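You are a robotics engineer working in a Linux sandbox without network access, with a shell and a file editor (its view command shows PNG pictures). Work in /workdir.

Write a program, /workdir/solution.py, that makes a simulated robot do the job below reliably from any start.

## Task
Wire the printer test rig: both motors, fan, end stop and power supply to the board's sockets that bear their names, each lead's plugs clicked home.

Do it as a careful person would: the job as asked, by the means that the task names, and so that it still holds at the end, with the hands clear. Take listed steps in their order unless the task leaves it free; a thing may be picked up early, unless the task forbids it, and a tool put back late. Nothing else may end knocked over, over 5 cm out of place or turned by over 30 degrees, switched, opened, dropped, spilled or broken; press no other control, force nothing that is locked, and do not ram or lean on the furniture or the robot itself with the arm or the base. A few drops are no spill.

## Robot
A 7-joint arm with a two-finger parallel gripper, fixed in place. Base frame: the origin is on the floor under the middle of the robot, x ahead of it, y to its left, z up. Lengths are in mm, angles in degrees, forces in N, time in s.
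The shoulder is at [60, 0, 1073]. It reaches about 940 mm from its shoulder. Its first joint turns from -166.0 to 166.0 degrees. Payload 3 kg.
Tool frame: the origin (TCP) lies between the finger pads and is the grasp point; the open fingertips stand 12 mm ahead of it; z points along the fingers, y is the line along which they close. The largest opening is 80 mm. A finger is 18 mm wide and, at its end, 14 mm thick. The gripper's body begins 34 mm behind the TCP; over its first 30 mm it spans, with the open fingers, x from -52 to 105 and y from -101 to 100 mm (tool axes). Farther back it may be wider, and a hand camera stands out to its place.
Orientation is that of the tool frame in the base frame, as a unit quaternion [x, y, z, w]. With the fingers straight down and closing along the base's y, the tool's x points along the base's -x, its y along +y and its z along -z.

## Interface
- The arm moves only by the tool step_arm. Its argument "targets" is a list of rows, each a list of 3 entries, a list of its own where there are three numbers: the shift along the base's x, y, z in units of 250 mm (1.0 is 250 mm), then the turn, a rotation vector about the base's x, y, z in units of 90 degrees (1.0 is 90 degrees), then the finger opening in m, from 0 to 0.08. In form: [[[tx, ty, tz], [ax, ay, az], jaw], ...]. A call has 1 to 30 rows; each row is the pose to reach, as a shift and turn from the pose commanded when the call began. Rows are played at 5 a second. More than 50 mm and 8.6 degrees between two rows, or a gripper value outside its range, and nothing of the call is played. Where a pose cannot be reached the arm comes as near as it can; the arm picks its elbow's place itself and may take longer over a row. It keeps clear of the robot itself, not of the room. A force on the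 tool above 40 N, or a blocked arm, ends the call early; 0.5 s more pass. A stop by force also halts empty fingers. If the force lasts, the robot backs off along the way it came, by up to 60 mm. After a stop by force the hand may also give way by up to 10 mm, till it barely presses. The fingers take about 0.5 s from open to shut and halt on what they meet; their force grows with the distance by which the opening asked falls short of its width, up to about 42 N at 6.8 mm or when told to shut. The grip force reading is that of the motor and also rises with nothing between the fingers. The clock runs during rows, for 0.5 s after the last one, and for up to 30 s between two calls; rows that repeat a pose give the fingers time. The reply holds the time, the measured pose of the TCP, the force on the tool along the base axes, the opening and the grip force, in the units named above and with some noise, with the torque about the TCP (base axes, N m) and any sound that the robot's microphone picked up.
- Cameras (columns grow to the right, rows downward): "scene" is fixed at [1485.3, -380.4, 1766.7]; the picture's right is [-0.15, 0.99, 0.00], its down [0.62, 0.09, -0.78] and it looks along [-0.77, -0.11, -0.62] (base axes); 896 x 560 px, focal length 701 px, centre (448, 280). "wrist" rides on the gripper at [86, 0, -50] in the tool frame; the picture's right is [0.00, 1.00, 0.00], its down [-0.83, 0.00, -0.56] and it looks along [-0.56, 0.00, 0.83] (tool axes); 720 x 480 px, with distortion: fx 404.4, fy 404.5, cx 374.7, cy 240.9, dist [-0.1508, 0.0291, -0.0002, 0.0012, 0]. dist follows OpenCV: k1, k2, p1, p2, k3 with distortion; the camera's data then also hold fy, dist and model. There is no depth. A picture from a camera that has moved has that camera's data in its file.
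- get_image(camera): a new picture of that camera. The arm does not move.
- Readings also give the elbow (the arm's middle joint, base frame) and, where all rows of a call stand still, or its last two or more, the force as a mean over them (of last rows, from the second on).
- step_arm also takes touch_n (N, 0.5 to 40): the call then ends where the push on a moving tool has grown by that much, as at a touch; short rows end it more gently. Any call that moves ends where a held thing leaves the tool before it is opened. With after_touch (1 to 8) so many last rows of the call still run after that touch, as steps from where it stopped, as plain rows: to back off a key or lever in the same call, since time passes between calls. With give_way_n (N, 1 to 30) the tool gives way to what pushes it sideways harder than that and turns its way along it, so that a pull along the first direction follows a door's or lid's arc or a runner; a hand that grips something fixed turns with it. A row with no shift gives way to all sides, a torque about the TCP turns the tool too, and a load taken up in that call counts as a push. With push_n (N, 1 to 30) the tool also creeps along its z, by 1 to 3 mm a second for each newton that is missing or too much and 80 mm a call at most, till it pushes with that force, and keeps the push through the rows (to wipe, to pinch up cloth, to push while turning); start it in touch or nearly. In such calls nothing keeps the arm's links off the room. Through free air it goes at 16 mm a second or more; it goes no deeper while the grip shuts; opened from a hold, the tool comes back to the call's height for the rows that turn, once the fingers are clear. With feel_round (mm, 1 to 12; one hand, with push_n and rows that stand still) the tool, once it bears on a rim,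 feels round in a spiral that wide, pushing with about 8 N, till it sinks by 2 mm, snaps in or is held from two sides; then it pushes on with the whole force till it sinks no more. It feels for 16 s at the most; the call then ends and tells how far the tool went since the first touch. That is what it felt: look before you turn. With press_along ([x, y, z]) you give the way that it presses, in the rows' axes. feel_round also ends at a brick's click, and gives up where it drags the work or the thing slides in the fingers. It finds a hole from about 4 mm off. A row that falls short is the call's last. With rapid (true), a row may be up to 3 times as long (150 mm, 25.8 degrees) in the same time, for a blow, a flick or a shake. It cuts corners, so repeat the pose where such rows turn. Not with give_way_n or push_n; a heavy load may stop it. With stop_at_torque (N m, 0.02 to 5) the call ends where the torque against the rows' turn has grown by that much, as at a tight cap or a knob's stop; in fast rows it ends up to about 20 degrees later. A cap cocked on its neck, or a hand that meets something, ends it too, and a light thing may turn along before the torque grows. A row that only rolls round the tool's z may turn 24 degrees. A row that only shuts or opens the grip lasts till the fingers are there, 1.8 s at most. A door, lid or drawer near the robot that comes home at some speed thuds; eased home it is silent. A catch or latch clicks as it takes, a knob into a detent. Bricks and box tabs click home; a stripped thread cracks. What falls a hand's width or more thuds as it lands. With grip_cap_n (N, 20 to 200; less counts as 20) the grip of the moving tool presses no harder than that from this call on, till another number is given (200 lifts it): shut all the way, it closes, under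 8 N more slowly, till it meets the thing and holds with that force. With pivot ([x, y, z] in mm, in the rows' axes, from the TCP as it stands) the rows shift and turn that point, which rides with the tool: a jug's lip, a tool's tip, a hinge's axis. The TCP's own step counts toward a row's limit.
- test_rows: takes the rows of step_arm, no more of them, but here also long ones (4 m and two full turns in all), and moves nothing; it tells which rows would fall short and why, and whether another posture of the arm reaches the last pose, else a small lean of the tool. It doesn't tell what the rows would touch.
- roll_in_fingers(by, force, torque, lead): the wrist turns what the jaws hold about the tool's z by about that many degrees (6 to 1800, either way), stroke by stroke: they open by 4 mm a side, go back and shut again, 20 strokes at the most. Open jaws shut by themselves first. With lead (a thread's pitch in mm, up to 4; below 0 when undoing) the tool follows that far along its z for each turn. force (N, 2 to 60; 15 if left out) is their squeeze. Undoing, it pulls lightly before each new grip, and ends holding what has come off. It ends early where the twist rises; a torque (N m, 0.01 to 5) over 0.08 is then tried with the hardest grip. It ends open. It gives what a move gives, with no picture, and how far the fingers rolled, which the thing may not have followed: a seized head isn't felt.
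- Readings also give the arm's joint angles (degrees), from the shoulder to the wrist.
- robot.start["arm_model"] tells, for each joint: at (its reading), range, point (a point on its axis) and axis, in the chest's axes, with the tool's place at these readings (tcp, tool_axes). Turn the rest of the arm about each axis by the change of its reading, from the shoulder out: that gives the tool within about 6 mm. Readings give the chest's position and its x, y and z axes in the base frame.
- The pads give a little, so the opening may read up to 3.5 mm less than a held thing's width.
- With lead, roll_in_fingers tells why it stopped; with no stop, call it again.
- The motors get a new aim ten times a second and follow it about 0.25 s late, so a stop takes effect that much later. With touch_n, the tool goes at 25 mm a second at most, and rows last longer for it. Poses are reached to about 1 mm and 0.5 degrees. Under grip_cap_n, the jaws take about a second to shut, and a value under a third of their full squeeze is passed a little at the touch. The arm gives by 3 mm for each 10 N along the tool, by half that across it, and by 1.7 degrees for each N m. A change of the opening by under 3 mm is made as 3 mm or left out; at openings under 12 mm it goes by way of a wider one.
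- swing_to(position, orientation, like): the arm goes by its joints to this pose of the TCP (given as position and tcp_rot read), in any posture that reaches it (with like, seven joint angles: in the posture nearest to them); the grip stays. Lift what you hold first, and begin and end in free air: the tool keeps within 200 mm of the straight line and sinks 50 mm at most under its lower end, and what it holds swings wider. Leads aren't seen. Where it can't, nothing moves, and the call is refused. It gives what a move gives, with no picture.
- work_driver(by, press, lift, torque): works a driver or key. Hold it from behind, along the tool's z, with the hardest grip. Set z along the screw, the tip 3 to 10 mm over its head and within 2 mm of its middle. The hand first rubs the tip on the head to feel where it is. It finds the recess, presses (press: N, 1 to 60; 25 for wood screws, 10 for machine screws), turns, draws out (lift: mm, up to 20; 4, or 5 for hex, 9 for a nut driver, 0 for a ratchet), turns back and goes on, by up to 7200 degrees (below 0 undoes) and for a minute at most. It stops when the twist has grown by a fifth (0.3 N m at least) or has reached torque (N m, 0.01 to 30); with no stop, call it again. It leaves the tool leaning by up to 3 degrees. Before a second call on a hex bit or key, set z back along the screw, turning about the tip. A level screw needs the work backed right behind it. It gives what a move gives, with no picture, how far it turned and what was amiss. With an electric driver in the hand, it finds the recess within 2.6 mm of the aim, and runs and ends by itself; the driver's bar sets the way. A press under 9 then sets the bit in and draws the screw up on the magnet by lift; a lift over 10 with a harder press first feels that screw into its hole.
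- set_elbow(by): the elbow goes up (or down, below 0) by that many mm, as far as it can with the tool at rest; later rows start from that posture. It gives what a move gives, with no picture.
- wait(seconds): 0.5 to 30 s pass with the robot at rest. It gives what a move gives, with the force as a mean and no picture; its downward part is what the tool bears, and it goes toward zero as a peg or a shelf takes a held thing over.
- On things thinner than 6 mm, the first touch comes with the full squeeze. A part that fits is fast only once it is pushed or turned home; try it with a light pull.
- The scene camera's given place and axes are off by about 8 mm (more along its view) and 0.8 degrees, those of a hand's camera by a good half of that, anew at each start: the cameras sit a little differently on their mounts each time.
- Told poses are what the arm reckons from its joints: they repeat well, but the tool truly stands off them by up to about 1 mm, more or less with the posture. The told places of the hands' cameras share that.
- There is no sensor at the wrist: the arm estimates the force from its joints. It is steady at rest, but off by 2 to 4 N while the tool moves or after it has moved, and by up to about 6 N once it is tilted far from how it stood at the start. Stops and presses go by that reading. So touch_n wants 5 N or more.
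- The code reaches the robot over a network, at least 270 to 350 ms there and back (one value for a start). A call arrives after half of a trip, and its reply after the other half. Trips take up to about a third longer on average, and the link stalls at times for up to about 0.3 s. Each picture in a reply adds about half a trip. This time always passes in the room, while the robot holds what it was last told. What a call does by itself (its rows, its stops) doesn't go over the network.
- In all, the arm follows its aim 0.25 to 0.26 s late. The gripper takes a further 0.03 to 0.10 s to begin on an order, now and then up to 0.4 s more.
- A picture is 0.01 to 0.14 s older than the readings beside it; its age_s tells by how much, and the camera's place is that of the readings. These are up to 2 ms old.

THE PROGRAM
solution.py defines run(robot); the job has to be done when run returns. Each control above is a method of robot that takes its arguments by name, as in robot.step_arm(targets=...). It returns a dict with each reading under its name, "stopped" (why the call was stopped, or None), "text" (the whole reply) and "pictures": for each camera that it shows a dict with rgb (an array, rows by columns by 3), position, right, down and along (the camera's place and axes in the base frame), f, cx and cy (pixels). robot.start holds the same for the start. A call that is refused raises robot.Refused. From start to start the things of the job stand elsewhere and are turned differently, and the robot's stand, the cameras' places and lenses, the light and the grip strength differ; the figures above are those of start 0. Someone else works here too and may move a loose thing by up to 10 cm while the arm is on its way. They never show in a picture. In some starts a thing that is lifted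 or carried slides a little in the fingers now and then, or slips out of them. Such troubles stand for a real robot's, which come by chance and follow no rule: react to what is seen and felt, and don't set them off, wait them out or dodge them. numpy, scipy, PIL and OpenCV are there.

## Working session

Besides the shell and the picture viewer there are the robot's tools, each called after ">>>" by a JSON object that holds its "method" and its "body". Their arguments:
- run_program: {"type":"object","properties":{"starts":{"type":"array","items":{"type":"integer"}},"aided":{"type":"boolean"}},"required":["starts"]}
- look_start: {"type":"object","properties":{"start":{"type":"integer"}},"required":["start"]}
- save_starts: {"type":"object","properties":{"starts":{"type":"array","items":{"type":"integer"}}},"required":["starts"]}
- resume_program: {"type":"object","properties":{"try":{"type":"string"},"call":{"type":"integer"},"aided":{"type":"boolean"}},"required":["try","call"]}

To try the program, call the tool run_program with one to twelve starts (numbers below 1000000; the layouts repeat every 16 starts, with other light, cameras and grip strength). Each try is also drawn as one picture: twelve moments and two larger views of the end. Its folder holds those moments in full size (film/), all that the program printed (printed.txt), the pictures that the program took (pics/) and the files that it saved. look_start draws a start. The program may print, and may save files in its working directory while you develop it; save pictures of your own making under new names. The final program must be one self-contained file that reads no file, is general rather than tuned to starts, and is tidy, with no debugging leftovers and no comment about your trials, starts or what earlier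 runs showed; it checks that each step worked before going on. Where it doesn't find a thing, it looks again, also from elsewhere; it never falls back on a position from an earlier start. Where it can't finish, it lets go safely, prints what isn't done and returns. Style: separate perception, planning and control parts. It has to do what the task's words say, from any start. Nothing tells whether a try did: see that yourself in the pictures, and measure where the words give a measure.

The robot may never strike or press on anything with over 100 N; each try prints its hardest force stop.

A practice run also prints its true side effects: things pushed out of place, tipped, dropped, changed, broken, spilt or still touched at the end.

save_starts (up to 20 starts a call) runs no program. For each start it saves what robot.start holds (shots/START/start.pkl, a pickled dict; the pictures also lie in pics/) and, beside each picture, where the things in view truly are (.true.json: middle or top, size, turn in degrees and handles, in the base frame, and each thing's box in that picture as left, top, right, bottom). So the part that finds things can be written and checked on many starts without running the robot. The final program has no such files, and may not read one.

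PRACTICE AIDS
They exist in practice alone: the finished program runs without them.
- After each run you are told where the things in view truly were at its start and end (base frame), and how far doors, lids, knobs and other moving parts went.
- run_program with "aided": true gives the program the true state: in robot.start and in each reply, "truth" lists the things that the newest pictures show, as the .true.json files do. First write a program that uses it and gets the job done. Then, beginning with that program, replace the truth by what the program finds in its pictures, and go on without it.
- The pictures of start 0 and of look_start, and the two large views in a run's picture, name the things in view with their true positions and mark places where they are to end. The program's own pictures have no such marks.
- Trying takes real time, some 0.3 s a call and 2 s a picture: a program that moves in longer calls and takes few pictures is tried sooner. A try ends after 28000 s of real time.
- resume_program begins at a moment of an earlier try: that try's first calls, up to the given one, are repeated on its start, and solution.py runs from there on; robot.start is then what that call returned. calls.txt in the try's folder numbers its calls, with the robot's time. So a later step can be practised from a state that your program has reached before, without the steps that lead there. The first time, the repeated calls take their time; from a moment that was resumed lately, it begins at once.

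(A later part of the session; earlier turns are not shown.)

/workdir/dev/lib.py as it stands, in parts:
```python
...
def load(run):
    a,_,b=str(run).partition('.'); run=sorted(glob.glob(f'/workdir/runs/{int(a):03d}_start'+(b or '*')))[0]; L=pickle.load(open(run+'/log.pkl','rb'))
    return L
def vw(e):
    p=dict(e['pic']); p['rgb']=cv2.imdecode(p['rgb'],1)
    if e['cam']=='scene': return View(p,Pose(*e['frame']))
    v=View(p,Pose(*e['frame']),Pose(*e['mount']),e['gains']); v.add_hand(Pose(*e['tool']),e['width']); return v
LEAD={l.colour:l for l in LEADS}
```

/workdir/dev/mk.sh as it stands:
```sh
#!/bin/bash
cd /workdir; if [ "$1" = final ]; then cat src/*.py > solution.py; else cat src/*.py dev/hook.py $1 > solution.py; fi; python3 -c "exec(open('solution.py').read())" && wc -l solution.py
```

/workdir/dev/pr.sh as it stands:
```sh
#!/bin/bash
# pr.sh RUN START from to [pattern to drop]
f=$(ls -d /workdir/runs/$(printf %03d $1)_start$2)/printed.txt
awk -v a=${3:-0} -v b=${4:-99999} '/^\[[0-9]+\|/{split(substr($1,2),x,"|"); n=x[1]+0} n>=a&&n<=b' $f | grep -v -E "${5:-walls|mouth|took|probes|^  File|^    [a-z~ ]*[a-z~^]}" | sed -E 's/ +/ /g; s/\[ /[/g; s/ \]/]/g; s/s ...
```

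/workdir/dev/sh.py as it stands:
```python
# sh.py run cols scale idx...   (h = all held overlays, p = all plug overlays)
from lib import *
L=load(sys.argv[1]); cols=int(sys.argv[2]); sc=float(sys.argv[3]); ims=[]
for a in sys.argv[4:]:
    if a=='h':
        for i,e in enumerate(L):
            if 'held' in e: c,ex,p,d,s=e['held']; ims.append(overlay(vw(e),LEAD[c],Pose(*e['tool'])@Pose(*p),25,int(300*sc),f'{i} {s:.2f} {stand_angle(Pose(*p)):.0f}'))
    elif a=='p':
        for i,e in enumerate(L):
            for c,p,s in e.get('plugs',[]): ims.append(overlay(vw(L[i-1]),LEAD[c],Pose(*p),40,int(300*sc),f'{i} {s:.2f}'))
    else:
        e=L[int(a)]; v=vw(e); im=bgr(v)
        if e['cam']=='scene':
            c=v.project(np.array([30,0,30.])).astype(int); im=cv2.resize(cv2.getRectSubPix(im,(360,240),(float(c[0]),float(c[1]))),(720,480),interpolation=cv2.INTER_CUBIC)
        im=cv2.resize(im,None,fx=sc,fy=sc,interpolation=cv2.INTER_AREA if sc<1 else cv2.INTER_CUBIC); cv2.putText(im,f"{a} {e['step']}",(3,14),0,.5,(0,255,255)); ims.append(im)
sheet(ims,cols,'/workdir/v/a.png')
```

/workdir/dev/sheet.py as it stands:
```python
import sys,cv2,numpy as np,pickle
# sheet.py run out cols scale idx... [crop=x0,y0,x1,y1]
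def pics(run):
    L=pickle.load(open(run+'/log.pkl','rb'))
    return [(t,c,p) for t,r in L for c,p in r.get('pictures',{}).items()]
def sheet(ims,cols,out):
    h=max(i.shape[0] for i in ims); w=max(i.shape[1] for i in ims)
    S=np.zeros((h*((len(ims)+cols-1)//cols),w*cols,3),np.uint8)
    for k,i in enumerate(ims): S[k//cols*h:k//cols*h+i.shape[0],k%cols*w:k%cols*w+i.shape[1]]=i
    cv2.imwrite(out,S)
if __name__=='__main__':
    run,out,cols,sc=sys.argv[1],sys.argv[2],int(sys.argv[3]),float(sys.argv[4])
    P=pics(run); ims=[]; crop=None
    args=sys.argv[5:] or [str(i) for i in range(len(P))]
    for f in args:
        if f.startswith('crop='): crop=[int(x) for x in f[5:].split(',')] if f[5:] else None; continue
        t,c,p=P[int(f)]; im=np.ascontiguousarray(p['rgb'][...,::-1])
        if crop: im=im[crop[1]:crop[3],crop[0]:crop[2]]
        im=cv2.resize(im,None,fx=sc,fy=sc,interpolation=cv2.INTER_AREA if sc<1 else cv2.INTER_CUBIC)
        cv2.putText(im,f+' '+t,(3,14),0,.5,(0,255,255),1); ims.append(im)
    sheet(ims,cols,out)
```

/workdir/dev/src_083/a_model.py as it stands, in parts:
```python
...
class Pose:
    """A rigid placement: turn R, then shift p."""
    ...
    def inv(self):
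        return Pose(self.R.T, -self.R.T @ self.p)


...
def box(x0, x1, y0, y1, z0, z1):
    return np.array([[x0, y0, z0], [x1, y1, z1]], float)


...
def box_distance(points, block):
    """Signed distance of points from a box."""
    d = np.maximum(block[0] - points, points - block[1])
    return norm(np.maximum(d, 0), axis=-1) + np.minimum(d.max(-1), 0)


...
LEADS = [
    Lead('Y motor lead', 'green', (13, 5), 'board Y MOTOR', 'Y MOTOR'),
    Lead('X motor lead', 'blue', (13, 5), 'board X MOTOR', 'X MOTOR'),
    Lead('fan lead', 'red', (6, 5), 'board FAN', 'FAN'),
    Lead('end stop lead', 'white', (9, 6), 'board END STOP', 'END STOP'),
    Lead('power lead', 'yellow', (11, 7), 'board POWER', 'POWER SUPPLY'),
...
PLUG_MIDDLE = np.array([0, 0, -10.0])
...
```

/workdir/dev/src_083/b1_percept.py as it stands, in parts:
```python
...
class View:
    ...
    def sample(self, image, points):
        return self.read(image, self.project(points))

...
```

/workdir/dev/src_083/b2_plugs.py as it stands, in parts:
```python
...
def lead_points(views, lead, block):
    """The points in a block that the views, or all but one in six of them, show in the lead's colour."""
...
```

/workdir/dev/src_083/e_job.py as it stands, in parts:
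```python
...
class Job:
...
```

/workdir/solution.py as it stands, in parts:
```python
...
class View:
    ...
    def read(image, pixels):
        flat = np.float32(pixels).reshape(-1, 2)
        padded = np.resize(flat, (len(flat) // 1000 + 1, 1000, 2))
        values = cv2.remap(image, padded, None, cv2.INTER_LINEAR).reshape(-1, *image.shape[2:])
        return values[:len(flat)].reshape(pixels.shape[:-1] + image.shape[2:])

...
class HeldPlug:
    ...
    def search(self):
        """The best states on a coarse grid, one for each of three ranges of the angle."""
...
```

View /workdir/v/a.png

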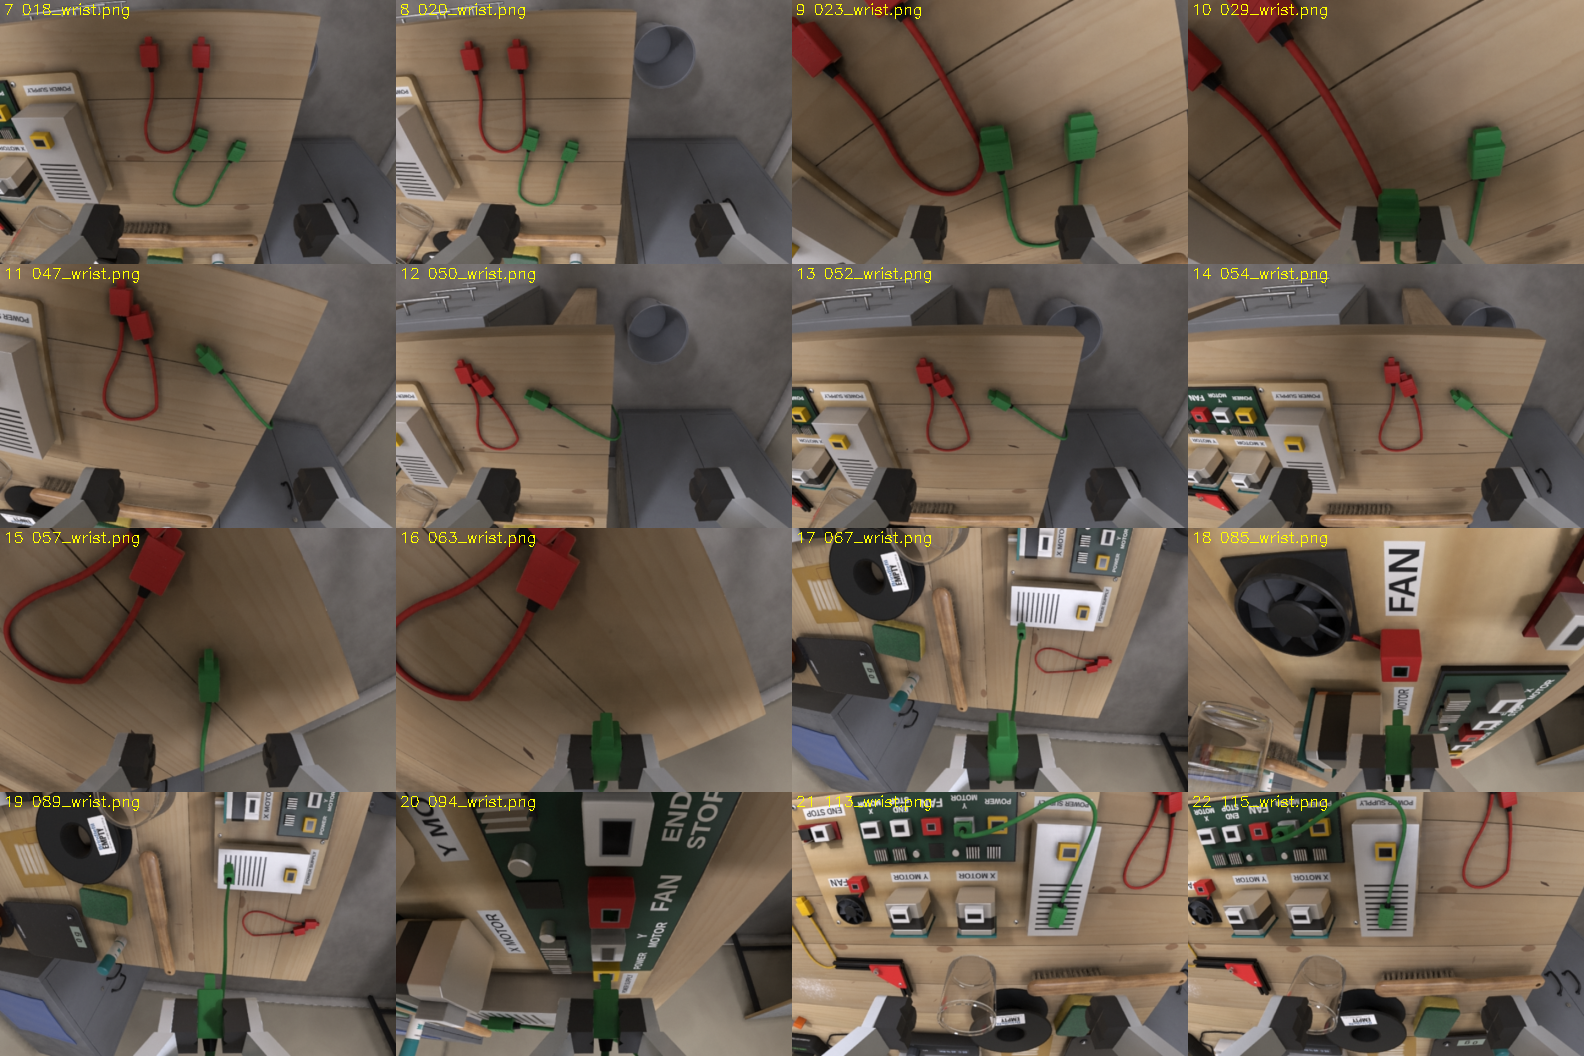

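```bash
cd /workdir; sed -n 22,48p runs/083_start1018/calls.txt | tr '\n' ';'; ls runs/083_start1018/film; python3 - <<'EOF'
import cv2,numpy as np,glob
fs=sorted(glob.glob('runs/083_start1018/film/*.png'))
a=[cv2.imread(f) for f in fs[1:3]]
print(a[0].shape)
w=cv2.imread('runs/083_start1018/pics/029_wrist.png'); w0=cv2.imread('runs/083_start1018/pics/023_wrist.png')
top=np.hstack([cv2.resize(x,(720,450)) for x in a])
cv2.imwrite('v/a.png',np.vstack([top,np.hstack([w0,w])]))
EOF
grep -n "def grasp" -A62 src/c_plan.py | sed -n 1,110p
```

```text
22 51.6 s step_arm;23 52.0 s get_image;24 54.9 s step_arm;25 56.1 s step_arm;26 58.3 s step_arm;27 60.7 s step_arm;28 61.7 s step_arm;29 63.3 s step_arm;30 64.8 s step_arm;31 65.9 s step_arm;32 67.1 s step_arm;33 69.0 s step_arm;34 71.4 s step_arm;35 73.2 s step_arm;36 74.3 s step_arm;37 74.8 s get_image;38 78.4 s step_arm;39 78.7 s get_image;40 80.2 s step_arm;41 80.6 s get_image;42 82.0 s step_arm;43 82.3 s get_image;44 87.1 s step_arm;45 87.4 s get_image;46 89.1 s step_arm;47 91.3 s step_arm;48 92.7 s step_arm;00_0s.png
01_50s.png
02_87s.png
03_130s.png
04_186s.png
05_265s.png
06_423s.png
07_581s.png
08_759s.png
09_886s.png
10_1036s.png
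11_1215s.png
(400, 640, 3)
246:    def grasp(self, plug, mates, others, socket, missed):
247-        """The best way to pick that plug for that socket, or None.
248-
249-        It keeps clear of its mates, the plugs beside it; it shuns the other points of leads and the missed grasps.
250-        """
251-        goals = [self.plug_angle(socket, across) for across in (0, 1)]
252-        narrow = 4.0 if self.takes(socket, 1) else HOPELESS
253-        choices = []
254-        for (_, lean, roll), R in zip(GRASP_ANGLES, turn(Z, heading(-plug.R[:, 2])) @ GRASP_TURNS):
255-            held = Pose(R.T @ plug.R)
256-            across = held_across(held)
257-            skew = np.degrees(np.arccos(min(1.0, abs(held.R[1, across]))))
258-            angle = stand_angle(held)
259-            canted = np.degrees(np.arctan2(abs(held.R[1, 1 - across]), abs(held.R[1, across])))
260-            if skew > 38 or canted > MOST_CANT[across] or abs(angle) > 125:
261-                continue
262-            work = 1.5 + max(0, angle - 90) / 5 if goals[across] < angle < STEEPEST else HOPELESS
263-            if abs(angle - goals[across]) < READY:
264-                work = 0.0
265-            work += sum(4 for pose in missed if norm(pose.p - plug.p) < 25 and norm(pose.R - R) < 0.4)
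266-            choices.append((work + (skew / 12) ** 2 + abs(lean) / 30 + abs(roll) / 10 + narrow * across, R, across, skew))
267-        best = None
268-        for cost, R, across, skew in sorted(choices, key=lambda choice: choice[0]):
269-            if best and cost >= best.cost:
270-                break
271-            width = 2 * PLUG_BODY[1, across]
272-            for spare, more in ((12, 0.0), (6, 1.0)):
273-                grasp = self.grasp_with(plug, R, width, width + spare + skew / 3, others)
274-                if grasp and (not best or cost + more + grasp.cost < best.cost) and self.clears(grasp, mates):
275-                    best = grasp._replace(cost=cost + more + grasp.cost)
276-        return best
277-
278-    @staticmethod
279-    def clears(grasp, plugs):
280-        """Whether the fingers pass those plugs on their way to the grasp, and shut without them."""
281-        reach = grasp.opening / 2 + PAD[1, 1]
282-        swept = box(PAD[0, 0], PAD[1, 0], -reach, reach, -60, PAD[1, 2])
283-        return all(box_distance((grasp.pose.inv @ plug)(skin(PLUG_BODY, 3)), swept).min() > 0 for plug in plugs)
284-
285:    def grasp_with(self, plug, R, width, opening, others=np.zeros((0, 3))):
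286-        """The deepest grasp with the hand so turned; its cost is that of its flaws."""
287-        angle = stand_angle(Pose(R.T @ plug.R))
288-        sideways = R @ turn(Y, angle - 90 * np.sign(angle)) @ Z
289-        pose = Pose(R, plug([0, 0, -13]) - R[:, 2] * 6.3)
290-        if self.strain(pose) > 1:
291-            return None
292-        hand = hand_points(opening)
293-        for _ in range(7):
294-            missing = 1.0 - self.clearance(pose(hand))
295-            if missing < 0.05:
296-                break
297-            pose = pose + R[:, 2] * -max(0.4, missing)
298-        held = self.squared(pose.inv @ plug)
299-        area = pad_patch(held)[1]
300-        if missing >= 0.05 or area < 35:
301-            return None
302-        for approach in (sideways, R[:, 2]):
303-            if min(self.clearance((pose + approach * -back)(hand)) for back in (8, 18, 30, APPROACH)) >= 0.9:
304-                between = box(-10, 10, -opening / 2 - 15, opening / 2 + 15, -25, 16)
305-                in_the_way = (box_distance(pose.inv(others), between) < 0).sum()
306-                cost = max(0, 140 - area) / 12 + 2 * max(0, self.strain(pose)) + min(8, np.sqrt(in_the_way))
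307-                return Grasp(pose, approach, opening, width, held, cost + HOPELESS * (area < SHALLOW))
308-        return None
309-
310-    def drags(self, plug, others, missed):
311-        """The ways to draw a plug from among the leads' other points under the shut fingertips: cost, first and last pose."""
312-        body, middle, hand = plug(skin(PLUG_BODY, 5)), plug(PLUG_MIDDLE), hand_points(0)
313-        for angle in range(0, 360, 20):
314-            way, steps = turn(Z, angle) @ X, np.linspace(0, DRAG, 4)
315-            top = np.r_[middle[:2], body[:, 2].max() + PAD[1, 2]]
316-            start = self.level(Pose(hand_turn(wrap(2 * angle) / 2), top + way * 3))
317-            end = start + way * DRAG
318-            room = min(self.clearance(np.r_[body + Z * 3, start(hand)] + way * step) for step in steps)
319-            tried = any(norm(pose.p - start.p) < 7 for pose in missed)
320-            if room > 0 and not tried and self.strain(end) <= 1 and FREE_BENCH[0] < end.p[0] < FREE_BENCH[1]:
321-                crowd = sum((norm(others - middle - way * step, axis=1) < 24).sum() for step in steps[1:])
322-                yield crowd / 20 - self.clearance(end(hand) + Z * 30) + 5 * abs(way @ plug.R[:, 2]), start, end
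323-
324-    def pinch(self, stretches, leads, ends, missed):
325-        """The hand's pose that pinches one of those stretches of a cord, near an end and clear of the leads' points."""
326-        hand, found = hand_points(PINCH_OPENING), []
327-        between = box(-11, 11, -PINCH_OPENING / 2 - 15, PINCH_OPENING / 2 + 15, -60, 14)
328-        for (middle, along), side in itertools.product(stretches, (1, -1)):
329-            pose = self.level(Pose(hand_turn(heading(along * side)), middle))
330-            pose = pose + pose.R[:, 2] * -3
331-            for _ in range(4):
332-                pose = pose + pose.R[:, 2] * min(0.0, self.clearance(pose(hand)))
333-            depth = PAD[1, 2] - pose.inv(middle)[2]
334-            if abs(along[2]) > 0.8 or depth < -1 or self.clearance(pose(hand)) < -0.3 or self.strain(pose) > 1:
335-                continue
336-            inside = leads[box_distance(pose.inv(leads), between) < 0]
337-            strays = (norm(np.cross(inside - middle, along), axis=1) > 5).sum()
338-            far = min([norm(middle - end) for end in ends], default=0)
339-            awkward = 2 * max(0, self.strain(pose)) + abs(hand_angles(pose.R)[0]) / 180
340-            tried = sum(norm(other.p - pose.p) < 15 for other in missed)
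341-            cost = strays / 3 + far / 40 + max(0, 5 - depth) / 2 + awkward + HOPELESS * tried
342-            found.append((cost, pose))
343-        return min(found, key=lambda f: f[0])[1] if found else None
344-
345-    def lay_down(self, points, held, spot, cord):
346-        """The hand's pose that has the held plug just over a spot: nearly lying, its tail to where its cord goes."""
347-        flat, yaw = float(np.clip(stand_angle(held) - 90, -30, 30)), heading(cord - spot)
```

View /workdir/v/a.png

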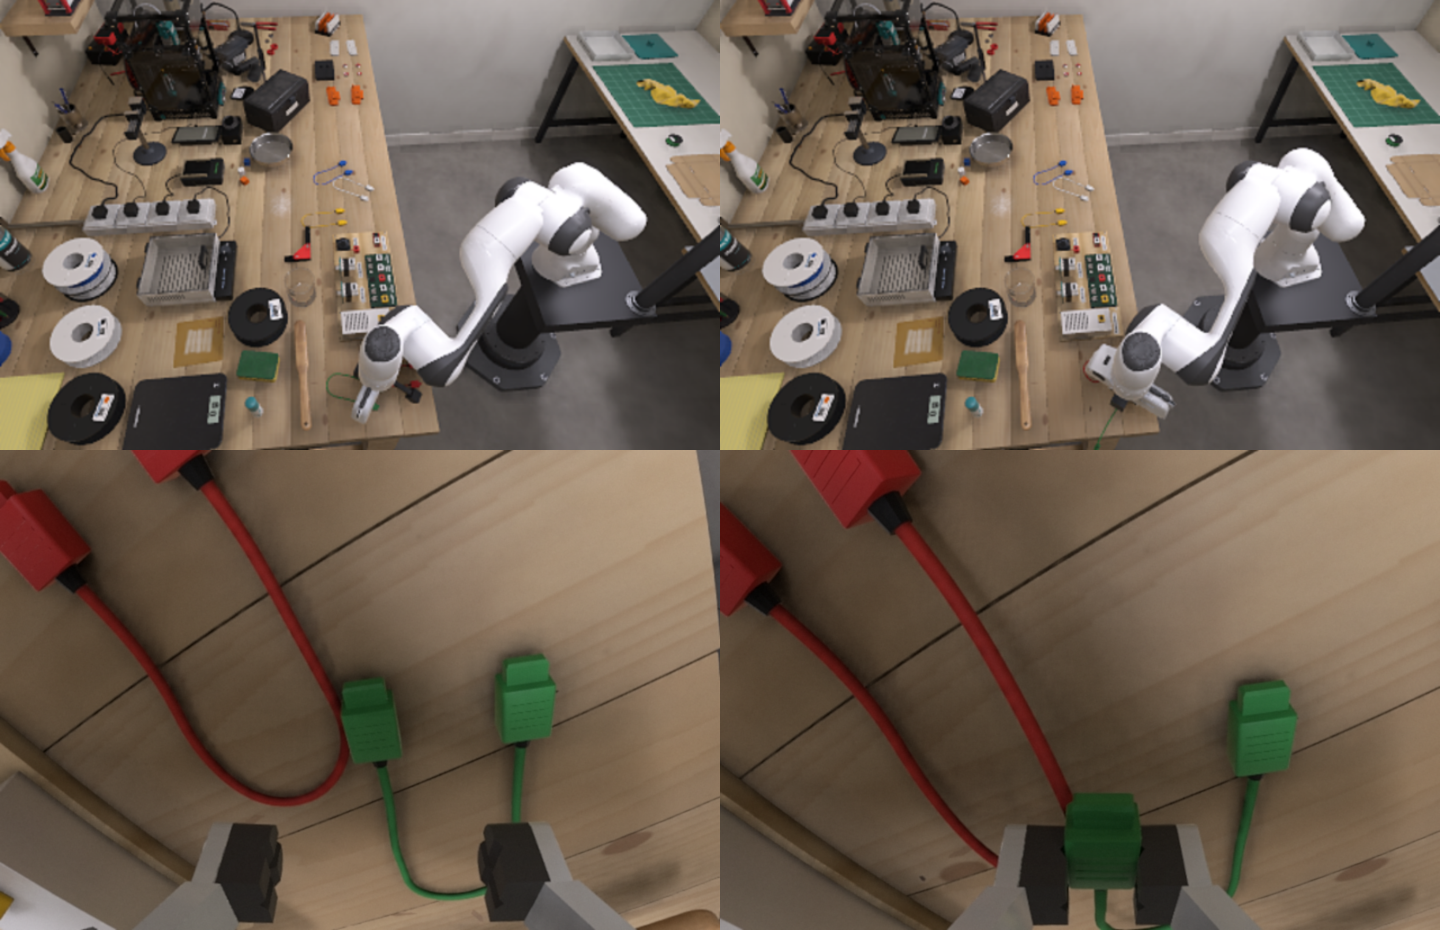

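```bash
cd /workdir; cat > /tmp/first.py <<'EOF'
_w=Job.wire
class Done(BaseException): pass
def _w2(j,lead):
    if lead.colour!='green': raise Done()
    _w(j,lead)
Job.wire=_w2
_run2=run
def run(robot):
    try: _run2(robot)
    except Done: pass
EOF
dev/mk.sh /tmp/first.py
```

```text
2232 solution.py
```

>>> {"method": "run_program", "body": {"starts": [1018], "aided": true}}

```text
start 1018: the program ran to its end; ended at 885 s after 458 calls; force stops 1, the hardest at 40 N; side effects: rig red lead a on the floor; rig red lead b on the floor; picture: runs/084_start1018/film.png
truly, at the start (base frame, mm): green motor lead middle [788.0, 383.0, 883.0]; green plug middle [728.0, 431.0, 885.0], turned -111.0 degrees; green plug middle [711.0, 387.0, 885.0], turned -111.0 degrees; red fan lead middle [684.0, 357.0, 883.0]; red plug middle [613.0, 390.0, 885.0], turned -91.0 degrees; red plug middle [612.0, 342.0, 885.0], turned -91.0 degrees; yellow power lead middle [838.0, -138.0, 883.0]; yellow plug middle [763.0, -118.0, 885.0], turned -86.0 degrees; yellow plug middle [767.0, -165.0, 885.0], turned -86.0 degrees; white switch lead middle [734.0, -273.0, 883.0]; white plug middle [683.0, -212.0, 885.0], turned -125.0 degrees; white plug middle [662.0, -255.0, 885.0], turned -124.0 degrees; blue motor lead middle [801.0, -321.0, 883.0]; blue plug middle [726.0, -329.0, 886.0], turned -65.0 degrees; blue plug middle [744.0, -374.0, 885.0], turned -62.0 degrees
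truly, at the end (base frame, mm): green motor lead middle [698.0, 88.0, 968.0]; green plug middle [746.0, 57.0, 950.0], turned -90.0 degrees; green plug middle [663.0, 128.0, 915.0], turned 90.0 degrees; red fan lead middle [401.0, 201.0, 10.0]; red plug middle [388.0, 238.0, 9.0], turned -72.0 degrees; yellow power lead middle [839.0, -139.0, 883.0]; yellow plug middle [764.0, -118.0, 885.0], turned -86.0 degrees; yellow plug middle [767.0, -165.0, 885.0], turned -86.0 degrees; white switch lead middle [734.0, -273.0, 883.0]; white plug middle [683.0, -212.0, 885.0], turned -125.0 degrees; white plug middle [662.0, -255.0, 885.0], turned -124.0 degrees; blue motor lead middle [801.0, -321.0, 883.0]; blue plug middle [726.0, -329.0, 886.0], turned -65.0 degrees; blue plug middle [744.0, -374.0, 885.0], turned -62.0 degrees; glass wash jar middle [890.0, 120.0, 925.0], turned -90.0 degrees; frame corner middle [901.0, -50.0, 889.0], turned -90.0 degrees
truly, parts that move: frame corner screw turns from 0 (shut) to 1440 (open) degrees: 0 at the start, 0 to 0 on the way, 0 at the end
                                                                                                                                                                                                                                                                                                                                                                                                                                                                                                                                                                                                                                                                                                                                                                                                                                                                                                                                                                                                                                                                                                                                                                                                                                                                                                                                                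                                                                                                                                                                                                                                                                                                                                                                                                                                                                                                                                                                                                                                                                                                                                                                                                                                                                                                                                                                                                                                                                                                                                                                                                                                                  .
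```

```bash
cd /workdir; dev/pr.sh 84 1018 0 130 | cut -c1-170 | head -60; sed -n 16,40p runs/084_start1018/calls.log | cut -c1-200
```

```text
[0|0] find_rig green 
 rig [664.1 95.2 880.1] 0.03 mount [-2.7 0.3 3.1] [0.25, 0.72, -0.18] [1.0, 1.01, 0.99]
[10|32] pick green board Y MOTOR
 #7 plug [66.6 336.1 5.1] dir 158 dip 0 roll 1 sc 0.92 err [2.1 0.5 -0.1] 1
 #7 plug [48.9 291.3 5.6] dir 159 dip 1 roll 5 sc 0.90 err [1.4 -0.3 0.4] 1
 grasp [-21.8 -0. 0.] [69.3 335. 13.] open 28 w 16.0 cost 3.5 others 325
 grasp [-31.4 -0. 0.] [51.7 290.2 13.] open 32 w 16.0 cost 5.2 others 375
 #9 held [4.1 7.6] 91 sc 0.63 w 15 exp [3. 7.8] 89 true [4.9 7.3] [91, 89]
[23|55] stand_up green board Y MOTOR
 wall ([63.0, -94.0, 24.0], 42, 6.0, 20)
 #10 hanging None
 swing 0/5/7/29 1/8/8/29 3/9/12/29 6/9/11/18 8/10/13/18 10/11/16/18 20/0/-1/18
 #11 held [7.1 -3.] -3 sc 0.64@-3 0.44@98 w 16 exp [-2.7 9.6] 15 true [6.2 -2.2] [66, -2]
 #12 hanging [-9.1 -21.1 0.]
[42|102] insert green board Y MOTOR
 #13 held [7.4 -3.] -2 sc 0.54 w 16 exp [7.1 -3.] -3 true [7.1 -3.1] [-1, -5]
 push 6.5/7 6.2/12 6.2/12 5.8/14 5.7/16 6.1/17 5.5/14 5.5/14 6.8/20 5.3/14 5.3/16 5.5/20 6.1/17 6.1/19 5.4/17 5.4/18 7.1/26 5.6/19
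 #14 held [7.4 -4.8] 12 sc 0.50 w 16 exp [7.4 -3.] -2 true [7.3 -4.5] [20, 0]
Y motor lead: the plug has slid back between the pads
[69|148] put_down green 
 #15 hanging None
[85|177] pick green board Y MOTOR
 #19 plug [-8.4 313.7 15.4] dir -131 dip 46 roll 86 sc 0.92 err [2.3 1.1 -1.1] 57
 #19 plug [104.2 344.5 6.5] dir 59 dip -2 roll 20 sc 0.88 err [1.4 0.2 -0.7] 2
 grasp [-41.3 8. -16.] [-6.5 317.1 23.6] open 37 w 16.0 cost 7.4 others 409
 grasp [-130.6 -10. 0.] [101.7 340.9 14.4] open 35 w 16.0 cost 6.9 others 315
Y motor lead: the fingers did not close squarely on the plug
[100|202] pick green board Y MOTOR
 #23 plug [-10.4 311.6 17.6] dir -93 dip 81 roll 48 sc 0.89 err [1.5 -0.1 -0.1] 16
 #23 plug [102.5 345.1 5.6] dir 59 dip -2 roll 11 sc 0.89 err [0.7 -0.2 0.4] 2
 grasp [136.6 8. 0.] [-9.8 311.5 26.8] open 30 w 16.0 cost 0.6 others 394
 grasp [-130.9 -10. 0.] [99.9 341.4 14.3] open 27 w 16.0 cost 6.5 others 674
Y motor lead: the fingers did not close squarely on the plug
[115|229] draw_clear green 
 [118] [-70.5 312.5 183.4] F [-0.5 0.9 1.1] w 80.0 0.0 thud, thud
 #27 plug [102.7 350.4 4.8] dir 39 dip 0 roll 4 sc 0.88 err [2. -0. -0.4] 1
 #27 plug [-11.2 335.2 5.6] dir -73 dip 0 roll 11 sc 0.78 err [0.6 1.8 0.4] 178
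 [123] [-8.2 336. 23.2] F [-1.1 0.1 1.8] w 0.0 22.6 STOP8 the force on the tool cha
 [124] [28.1 349.4 23.2] F [0.4 -1.7 2.9] w 0.0 0.9 STOP13 the force on the tool pas
[125|253] pick green board Y MOTOR
 #30 plug [101.4 350. 4.8] dir 37 dip 0 roll 3 sc 0.88 err [1.8 -0.5 -0.4] 1
 #30 plug [22. 347. 6.3] dir -95 dip -1 roll 9 sc 0.83 err [-0.1 1.7 1.1] 177
 grasp [-142.6 -10. 0.] [97.6 347.1 14.7] open 29 w 16.0 cost 5.6 others 92
 grasp [74.5 -0. 0.] [22.2 350. 13.] open 32 w 16.0 cost 9.5 others 322
 #32 held [1.4 8.7] 80 sc 0.74 w 15 exp [2.6 9.4] 80 true [0.4 8.4] [80, 80]
27 stand_up green board Y MOTOR 73.3 30  [ 63.4 -79.2  56. ] [89.9 42.1  0.2] F [0.7 0.2 0.3] 17.1 29.0 [ -40.   41.   39.   96.   20.   59. -109.] | 
28 stand_up green board Y MOTOR 74.7 2  [ 63.6 -78.7  56.3] [89.9 41.9  0.2] F [ 1.  -0.3  1.5] 17.1 28.5 [ -40.   41.   39.   95.   20.   59. -109.] | 
29 stand_up green board Y MOTOR 76.3 4 8 [ 63.9 -78.6  36. ] [89.9 42.   0.3] F [ 0.3 -1.4 -0.1] 17.1 29.2 [ -40.   42.   39.   96.   20.   57. -110.] | 
30 stand_up green board Y MOTOR 78.0 4  [ 63.5 -82.7  36.1] [90.  42.5  0.3] F [0.1 6.7 2. ] 17.1 28.8 [ -40.   43.   39.   95.   20.   58. -110.] | 
31 stand_up green board Y MOTOR 79.2 2  [ 63.3 -82.8  36. ] [90.2 42.5  0.3] F [1.1 8.1 0.7] 17.1 29.4 [ -40.   43.   39.   95.   20.   58. -110.] | 
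32 stand_up green board Y MOTOR 80.5 2  [ 62.3 -84.8  38.3] [89.9 41.9  0.4] F [-2.1 11.5  3.4] 15.5 29.2 [ -40.   42.   39.   95.   20.   58. -110.] | 
33 stand_up green board Y MOTOR 81.9 3  [ 62.3 -88.7  38.3] [90.3 42.5 -0.1] F [-2.1 10.8  1.2] 15.8 18.0 [ -41.   42.   39.   95.   20.   58. -111.] | 
34 stand_up green board Y MOTOR 83.1 2  [ 62.5 -89.8  38.9] [90.6 39.4  0.2] F [ 1.  13.3 -0.8] 15.8 18.5 [ -39.   41.   38.   95.   18.   58. -109.] | 
35 stand_up green board Y MOTOR 84.4 2  [ 62.2 -92.   40.5] [90.4 36.3  0.1] F [-0.7 16.2  1.7] 15.8 18.2 [ -38.   40.   36.   96.   16.   57. -108.] | 
36 stand_up green board Y MOTOR 85.6 2  [  63.9 -104.5   41.3] [89.9 32.4  0.2] F [-0.3 -1.4  1.5] 16.1 18.3 [ -37.   39.   35.   96.   14.   56. -106.] | 
37 stand_up green board Y MOTOR 87.7 3  [ 64.4 -99.9  60.5] [89.9 32.4  0.2] F [-0.6 -0.3  0.3] 15.8 28.9 [ -37.   37.   35.   96.   14.   58. -105.] | 
39 None 91.0 3  [  63.7 -100.   149.2] [89.8 32.3  0.1] F [ 0.8 -0.5  0. ] 15.8 29.3 [ -38.   31.   37.   92.   16.   67. -102.] | 
40 None 97.3 27  [ 57.3 141.1 304.9] [-0.2  3.7  1.4] F [-0.   0.3  0.1] 15.8 28.7 [ 6. 27. 20. 66. -9. 84. 24.] | 
42 None 102.5 19  [ 7.1 33.  52.4] [-0.2 -2.7 -0.3] F [ 1.9 -0.3  0.7] 15.8 28.9 [ -4.  24.  18. 107.  -9.  52.  18.] | 
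43 insert green board Y MOTOR 103.6 1  [ 7.2 33.1 52.6] [-0.2 -2.6 -0.3] F [ 2.  -0.3  0.5] 15.8 28.8 [ -4.  24.  18. 107.  -9.  52.  18.] | 
44 insert green board Y MOTOR 105.0 3  [ 7.2 33.1 52.6] [-0.2 -2.6 -0.3] F [ 2.  -0.3  0.5] 15.8 28.8 [ -4.  24.  18. 107.  -9.  52.  18.] | 
46 insert green board Y MOTOR 108.8 9  [ 8.2 32.6 39. ] [-0.1 -2.1 -0.2] F [-2.  -1.7  6.8] 15.8 29.6 [ -4.  26.  17. 108.  -9.  50.  18.] | 
47 insert green board Y MOTOR 111.1 7  [10.  32.6 38.9] [-0.  -2.1 -0.2] F [-0.9 -1.4  7.5] 15.8 29.3 [ -4.  26.  17. 107.  -9.  50.  18.] | 
48 insert green board Y MOTOR 113.5 8  [ 6.1 32.9 38.4] [-0.1 -1.9 -0.1] F [-0.1 -0.8  7.3] 15.8 28.6 [ -4.  25.  17. 108.  -9.  50.  18.] | 
49 insert green board Y MOTOR 115.5 6  [ 6.  32.6 38.4] [-0.1 -1.9 -0.1] F [-0.5 -0.6  6.8] 15.8 29.3 [ -4.  25.  17. 108.  -9.  50.  18.] | 
50 insert green board Y MOTOR 117.1 4  [ 5.9 32.5 38.1] [-0.1 -1.8 -0.1] F [-1.7 -0.7 12.4] 15.8 28.8 [ -4.  25.  17. 108.  -9.  50.  18.] | 
51 insert green board Y MOTOR 118.6 3  [ 5.8 32.5 38.1] [-0.  -1.9 -0.1] F [-1.9 -0.7 12.4] 15.8 28.7 [ -4.  25.  17. 108.  -9.  50.  18.] | 
52 insert green board Y MOTOR 119.9 3  [ 6.1 32.4 37.7] [-0.  -2.1 -0.1] F [-5.1 -0.8 14. ] 15.5 29.0 [ -4.  25.  17. 108.  -9.  50.  18.] | 
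53 insert green board Y MOTOR 121.3 3  [ 6.1 32.4 37.6] [-0.  -2.1 -0.1] F [-6.  -0.9 16. ] 15.5 29.5 [ -4.  25.  17. 108.  -9.  50.  18.] | 
54 insert green board Y MOTOR 122.8 3  [ 7.  32.2 37.5] [-0.4 -5.7 -0. ] F [-7.3 -1.7 17.4] 15.5 29.0 [ -4.  27.  17. 105.  -8.  55.  17.] | 
```

```bash
cd /workdir; sed -n 9,15p runs/084_start1018/calls.log | cut -c1-180; cd dev; python3 sh.py 084.1018 4 0.55 8 9 10 11 12 13 15 16 18 20 23 27
```

```text
17 pick green board Y MOTOR 48.5 8  [ 51.9 290.7  58.7] [-31.2   0.2   0.2] F [ 0.2 -0.6  1.3] 49.9 0.1 [24. 48. 10. 67. -8. 66. 66.] | 
19 pick green board Y MOTOR 50.4 2  [ 51.9 290.6  34. ] [-31.2  -0.2  -0.1] F [1.  1.6 1.6] 31.9 0.0 [24. 50. 10. 67. -8. 64. 65.] | 
20 pick green board Y MOTOR 52.7 7 8 [ 51.7 290.5  13.5] [-31.2  -0.2  -0.1] F [1.3 0.1 1.6] 31.9 0.0 [24. 51. 10. 68. -8. 62. 66.] | 
21 pick green board Y MOTOR 54.1 2  [ 51.6 290.6  13.6] [-31.2  -0.2  -0.1] F [1.3 0.3 1.8] 15.5 29.0 [24. 51. 10. 68. -8. 62. 66.] | 
22 pick green board Y MOTOR 55.3 2  [ 51.8 290.4  43.2] [-31.2  -0.3  -0.1] F [ 0.8 -0.3  0. ] 15.2 29.2 [24. 49. 10. 67. -8. 65. 65.] | 
24 stand_up green board Y MOTOR 59.0 4  [ 51.6 289.8 150.8] [-31.2  -0.3  -0.1] F [ 1.8 -1.1 -0.7] 17.1 29.0 [25. 45. 10. 58. -7. 78. 64.] | 
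25 stand_up green board Y MOTOR 65.8 30  [105.   93.5 305.5] [90.2  2.3 -7.8] F [-0.9  1.6  1.2] 17.1 29.1 [ -1.  33.  26.  60. -14.  82. -69.] | 
```

View /workdir/v/a.png

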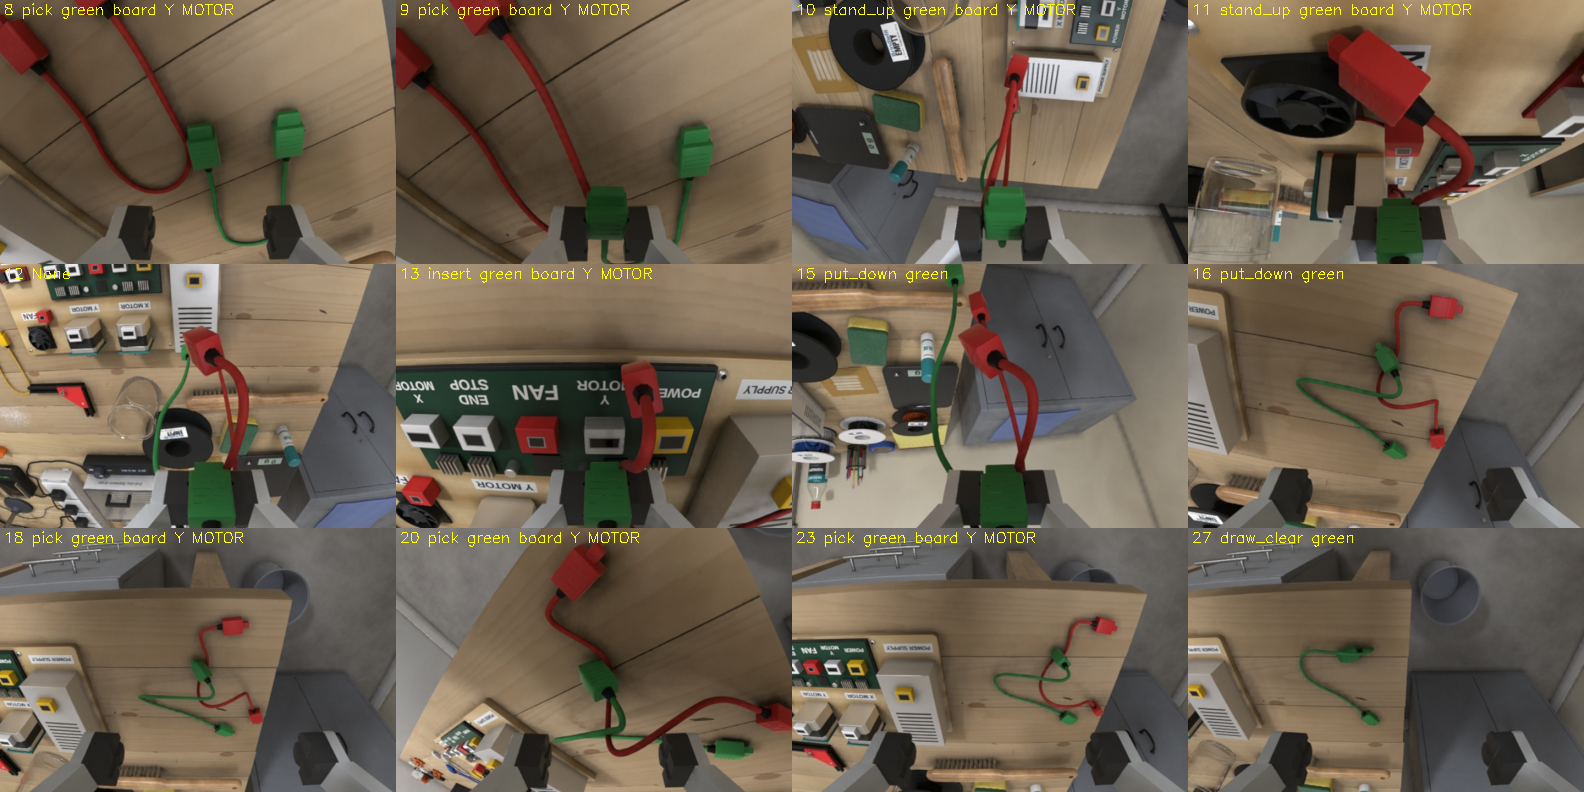

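```bash
cd /workdir; cp dev/final_083.py solution.py; cat > /tmp/lay.py <<'EOF'
import glob,re,collections
by=collections.defaultdict(list)
for d in sorted(glob.glob('/workdir/runs/07[2-9]_start*')+glob.glob('/workdir/runs/08[0-3]_start*')):
    m=re.search(r'(\d+)_start(\d+)',d); t=open(d+'/printed.txt').read()
    if m[1] in('079','080','081'): continue
    ls=[l for l in t.split('\n') if re.match(r'\w.* lead: ',l)]
    by[int(m[2])%16].append(f"{m[1][1:]}.{m[2]}:{len(ls)}"+(f"({ls[0][:3]}:{ls[0].split(': ')[1][4:22]})" if ls else ''))
for k in sorted(by): print(k,*by[k])
EOF
python3 /tmp/lay.py; ls dev/*.py | tr '\n' ' '; sed -n 1,14p dev/sh.py | cut -c1-200; grep -n "^SHALLOW\|^HOPELESS\|^PAD \|^CORD_" src/*.py
```

```text
0 72.1008:5(fan:plug can not go in) 76.432:10(fan:plug did not click) 77.448:15(fan:plug can not go in) 78.448:0 78.464:15(fan:plug did not click) 82.464:3(fan:as come out of boa) 82.480:3(X m:plug is not in the) 82.496:0
1 72.1009:2(Y m:plug has slid in t) 76.433:0 77.449:14(fan:ped in row 4) 78.465:3(X m:plug is not in the) 82.481:1(pow:plug did not click)
2 76.434:1(fan:fingers did not cl) 77.450:0 78.466:0 83.1010:0
3 76.435:2(Y m:plug can not be st) 77.451:1(fan:plug is not in the) 78.467:5(fan:plug can not be st) 82.483:0 83.1011:0
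4 76.436:3(pow:plug has slid in t) 78.468:3(X m:ped in row 2) 83.1012:0
5 76.437:8(X m:plug has slid in t) 78.469:0 83.1013:1(X m:lug can be gripped)
6 76.438:0 78.470:1(X m:plug is not in the) 83.1014:0
7 76.439:0 78.471:5(X m:plug is not in the) 83.1015:0
8 72.1000:0 76.440:10(Y m:plug can not go in) 78.472:2(fan:ped in row 2) 83.1016:0
9 72.1001:1(end:se is out of reach) 76.441:0 82.473:0 83.1017:0
10 72.1002:19(Y m:fingers did not cl) 77.442:0 77.458:4(Y m:plug has slid in t) 82.474:5(X m:plug has slid in t) 83.1018:4(Y m:ped in row 2)
11 72.1003:0 77.443:0 82.475:0 83.1019:3(fan:plug can not be st)
12 72.1004:0 77.444:33(X m:as come out of boa) 78.444:0 82.476:1(fan:plug is not in the) 83.1020:0
13 72.1005:1(end:ped in row 3) 77.445:1(fan:ped in row 2) 82.477:23(fan:plug is no longer ) 83.477:0
14 72.1006:170(Y m:other plug does no) 73.1006:1(fan:plug is not in the) 74.1006:5(Y m:se is out of reach) 75.1006:0 76.430:4(X m:plug can not be st) 77.446:1(end:fingers did not cl) 77.462:0 82.478:0
15 72.1007:2(end:plug has slid in t) 76.431:8(fan:plug is not in the) 77.447:0 78.463:0 82.479:0
dev/b3_old.py dev/ba.py dev/base.py dev/cal.py dev/e1.py dev/e2.py dev/e3.py dev/e4.py dev/e5.py dev/e6.py dev/e78.py dev/e79.py dev/e80.py dev/ed.py dev/final_072.py dev/final_083.py dev/geo.py dev/h1.py dev/heldset.py dev/hook.py dev/lib.py dev/m1.py dev/m2.py dev/m3.py dev/m4.py dev/m5.py dev/m6.py dev/pics.py dev/s2.py dev/sc.py dev/sh.py dev/sheet.py dev/t1.py dev/t10.py dev/t11.py dev/t12.py dev/t13.py dev/t14.py dev/t15.py dev/t16.py dev/t17.py dev/t2.py dev/t20.py dev/t21.py dev/t22.py dev/t23.py dev/t24.py dev/t25.py dev/t26.py dev/t27.py dev/t28.py dev/t29.py dev/t3.py dev/t30.py dev/t31.py dev/t32.py dev/t33.py dev/t34.py dev/t35.py dev/t36.py dev/t37.py dev/t38.py dev/t39.py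 dev/t4.py dev/t40.py dev/t41.py dev/t448.py dev/t5.py dev/t50.py dev/t51.py dev/t52.py dev/t53.py dev/t54.py dev/t55.py dev/t56.py dev/t57.py dev/t58.py dev/t59.py dev/t6.py dev/t60.py dev/t61.py dev/t62.py dev/t63.py dev/t64.py dev/t65.py dev/t66.py dev/t67.py dev/t68.py dev/t7.py dev/t70.py dev/t71.py dev/t72.py dev/t73.py dev/t74.py dev/t75.py dev/t76.py dev/t8.py dev/t9.py dev/x1.py dev/x10.py dev/x11.py dev/x12.py dev/x13.py dev/x14.py dev/x15.py dev/x16.py dev/x17.py dev/x18.py dev/x19.py dev/x2.py dev/x20.py dev/x21.py dev/x3.py dev/x4.py dev/x5.py dev/x6.py dev/x7.py dev/x8.py dev/x9.py # sh.py run cols scale idx...   (h = all held overlays, p = all plug overlays)
from lib import *
L=load(sys.argv[1]); cols=int(sys.argv[2]); sc=float(sys.argv[3]); ims=[]
for a in sys.argv[4:]:
    if a=='h':
        for i,e in enumerate(L):
            if 'held' in e: c,ex,p,d,s=e['held']; ims.append(overlay(vw(e),LEAD[c],Pose(*e['tool'])@Pose(*p),25,int(300*sc),f'{i} {s:.2f} {stand_angle(Pose(*p)):.0f}'))
    elif a=='p':
        for i,e in enumerate(L):
            for c,p,s in e.get('plugs',[]): ims.append(overlay(vw(L[i-1]),LEAD[c],Pose(*p),40,int(300*sc),f'{i} {s:.2f}'))
    else:
        e=L[int(a)]; v=vw(e); im=bgr(v)
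        if e['cam']=='scene':
            c=v.project(np.array([30,0,30.])).astype(int); im=cv2.resize(cv2.getRectSubPix(im,(360,240),(float(c[0]),float(c[1]))),(720,480),interpolation=cv2.INTER_CUBIC)
src/a_model.py:128:CORD_LENGTH, CORD_THICKNESS = 240, 3.5
src/a_model.py:171:PAD = box(-9, 9, 0, 14, -11, 12)
src/c_plan.py:23:HOPELESS = 20                                   # the cost of a grasp that only serves to move a plug
src/c_plan.py:24:SHALLOW = 80                                    # mm2: with less of a plug between the pads, that is all a grasp does
```

```bash
cd /workdir/dev; cat lib.py | head -30 | cut -c1-220; cat > t80.py <<'EOF'
from lib import *
import glob,sys
def foreign(views,lead,plug):
    middle=plug(PLUG_MIDDLE)
    views=[v for v in views if v.sample(v.free,middle[None])[0]>0.5]
    block=box(-30,30,-30,30,max(2-middle[2],-14),12)+middle
    out={}
    for o in LEADS:
        if o is lead: continue
        P=plug.inv(lead_points(views,o,block))
        d=box_distance(P,box(-8,8,-5.5,5.5,-20,0))
        n=((d>0.5)&(d<7)&(P[:,2]<1)&(P[:,2]>-23)).sum()
        if n: out[o.colour]=int(n)
    return out
for d in sorted(sum([glob.glob(f'/workdir/runs/{r}_start*') for r in sys.argv[1:]],[])):
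    L=pickle.load(open(d+'/log.pkl','rb')); s=int(d.split('start')[1]); out=[]
    for i,e in enumerate(L):
        if e.get('plugs') and (e['step'] or '').startswith('pick'):
            views=[vw(L[k]) for k in (i-2,i-1,i)]
            r=[(foreign(views,LEAD[c],Pose(*p)),int(p[1][1])) for c,p,_ in e['plugs']]
            if any(x[0] for x in r): out.append(f"#{i} {e['plugs'][0][0][:3]} "+'|'.join(f"{y}:"+','.join(f'{k[0]}{v}' for k,v in x.items()) for x,y in r))
    print(d[-13:],s%16,'; '.join(out[:12]),flush=True)
EOF
(python3 t80.py 082 084 > /tmp/a.txt & python3 t80.py 077 > /tmp/b.txt; wait); cat /tmp/a.txt /tmp/b.txt | cut -c1-260
```

```text
import sys,os,glob,json,pickle,time
sys.path.insert(0,'/workdir/dev')
DBG={}
for _f in sorted(glob.glob('/workdir/src/*.py')): exec(compile(open(_f).read(),_f,'exec'))
from sheet import sheet,pics
np.set_printoptions(precision=2,suppress=True,linewidth=200)
def bgr(v): return np.ascontiguousarray(np.clip(v.rgb,0,255).astype(np.uint8)[...,::-1])
def overlay(v,lead,pose,half=30,size=200,txt=''):
    m=PlugModel(lead); c=v.project(pose(PLUG_MIDDLE)); h=half*v.scale(pose(PLUG_MIDDLE)); k=size/(2*h)
    M=np.array([[k,0,size/2-k*c[0]],[0,k,size/2-k*c[1]]]); im=cv2.warpAffine(bgr(v),M,(size,size),flags=cv2.INTER_CUBIC)
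    for b in (PLUG_BODY,nose_box(lead)):
        q=v.project(pose(corners(b)))@M[:,:2].T+M[:,2]
        for i in range(8):
            for j in (1,2,4):
                if not i&j: cv2.line(im,tuple(np.int32(q[i]*16)),tuple(np.int32(q[i|j]*16)),(255,255,0),1,cv2.LINE_AA,4)
    cv2.putText(im,txt,(2,12),0,.4,(0,255,255)); return im
def load(run):
    a,_,b=str(run).partition('.'); run=sorted(glob.glob(f'/workdir/runs/{int(a):03d}_start'+(b or '*')))[0]; L=pickle.load(open(run+'/log.pkl','rb'))
    return L
def vw(e):
    p=dict(e['pic']); p['rgb']=cv2.imdecode(p['rgb'],1)
    if e['cam']=='scene': return View(p,Pose(*e['frame']))
    v=View(p,Pose(*e['frame']),Pose(*e['mount']),e['gains']); v.add_hand(Pose(*e['tool']),e['width']); return v
LEAD={l.colour:l for l in LEADS}
/082_start464 0 #57 red 37:w38; #87 yel -236:|-283:w64
/082_start473 9 
/082_start474 10 #7 gre 339:|295:r48
/082_start475 11 
/082_start476 12 
/082_start477 13 #26 blu -385:w12|-427:
/082_start478 14 
/082_start479 15 
/082_start480 0 #74 yel -236:|-283:w63; #79 yel -235:|-284:w27
/082_start481 1 #7 gre 340:|294:r35
/082_start483 3 #8 gre 350:|302:r12
/082_start496 0 #64 yel -236:|-283:w53
084_start1018 10 #7 gre 339:|294:r47; #19 gre 308:r17|353:; #23 gre 310:r11|353:
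/077_start442 10 #7 gre 339:|295:r56
/077_start443 11 
/077_start444 12 #70 blu 85:|-11:w1; #208 red -217:y8; #219 red -206:y18; #231 red -22:g10; #260 red -12:w1|161:; #300 red -211:y11; #304 red -209:y1
/077_start445 13 #26 blu -385:w11|-427:
/077_start446 14 
/077_start447 15 
/077_start448 0 #281 yel -236:|-284:w48
/077_start449 1 #7 gre 339:|293:r37; #99 red 69:w1; #123 red 58:g19
/077_start450 2 
/077_start451 3 #7 gre 350:|301:r11
/077_start458 10 #7 gre 339:|295:r56
/077_start462 14 #26 blu -478:w2|-440:w1
```

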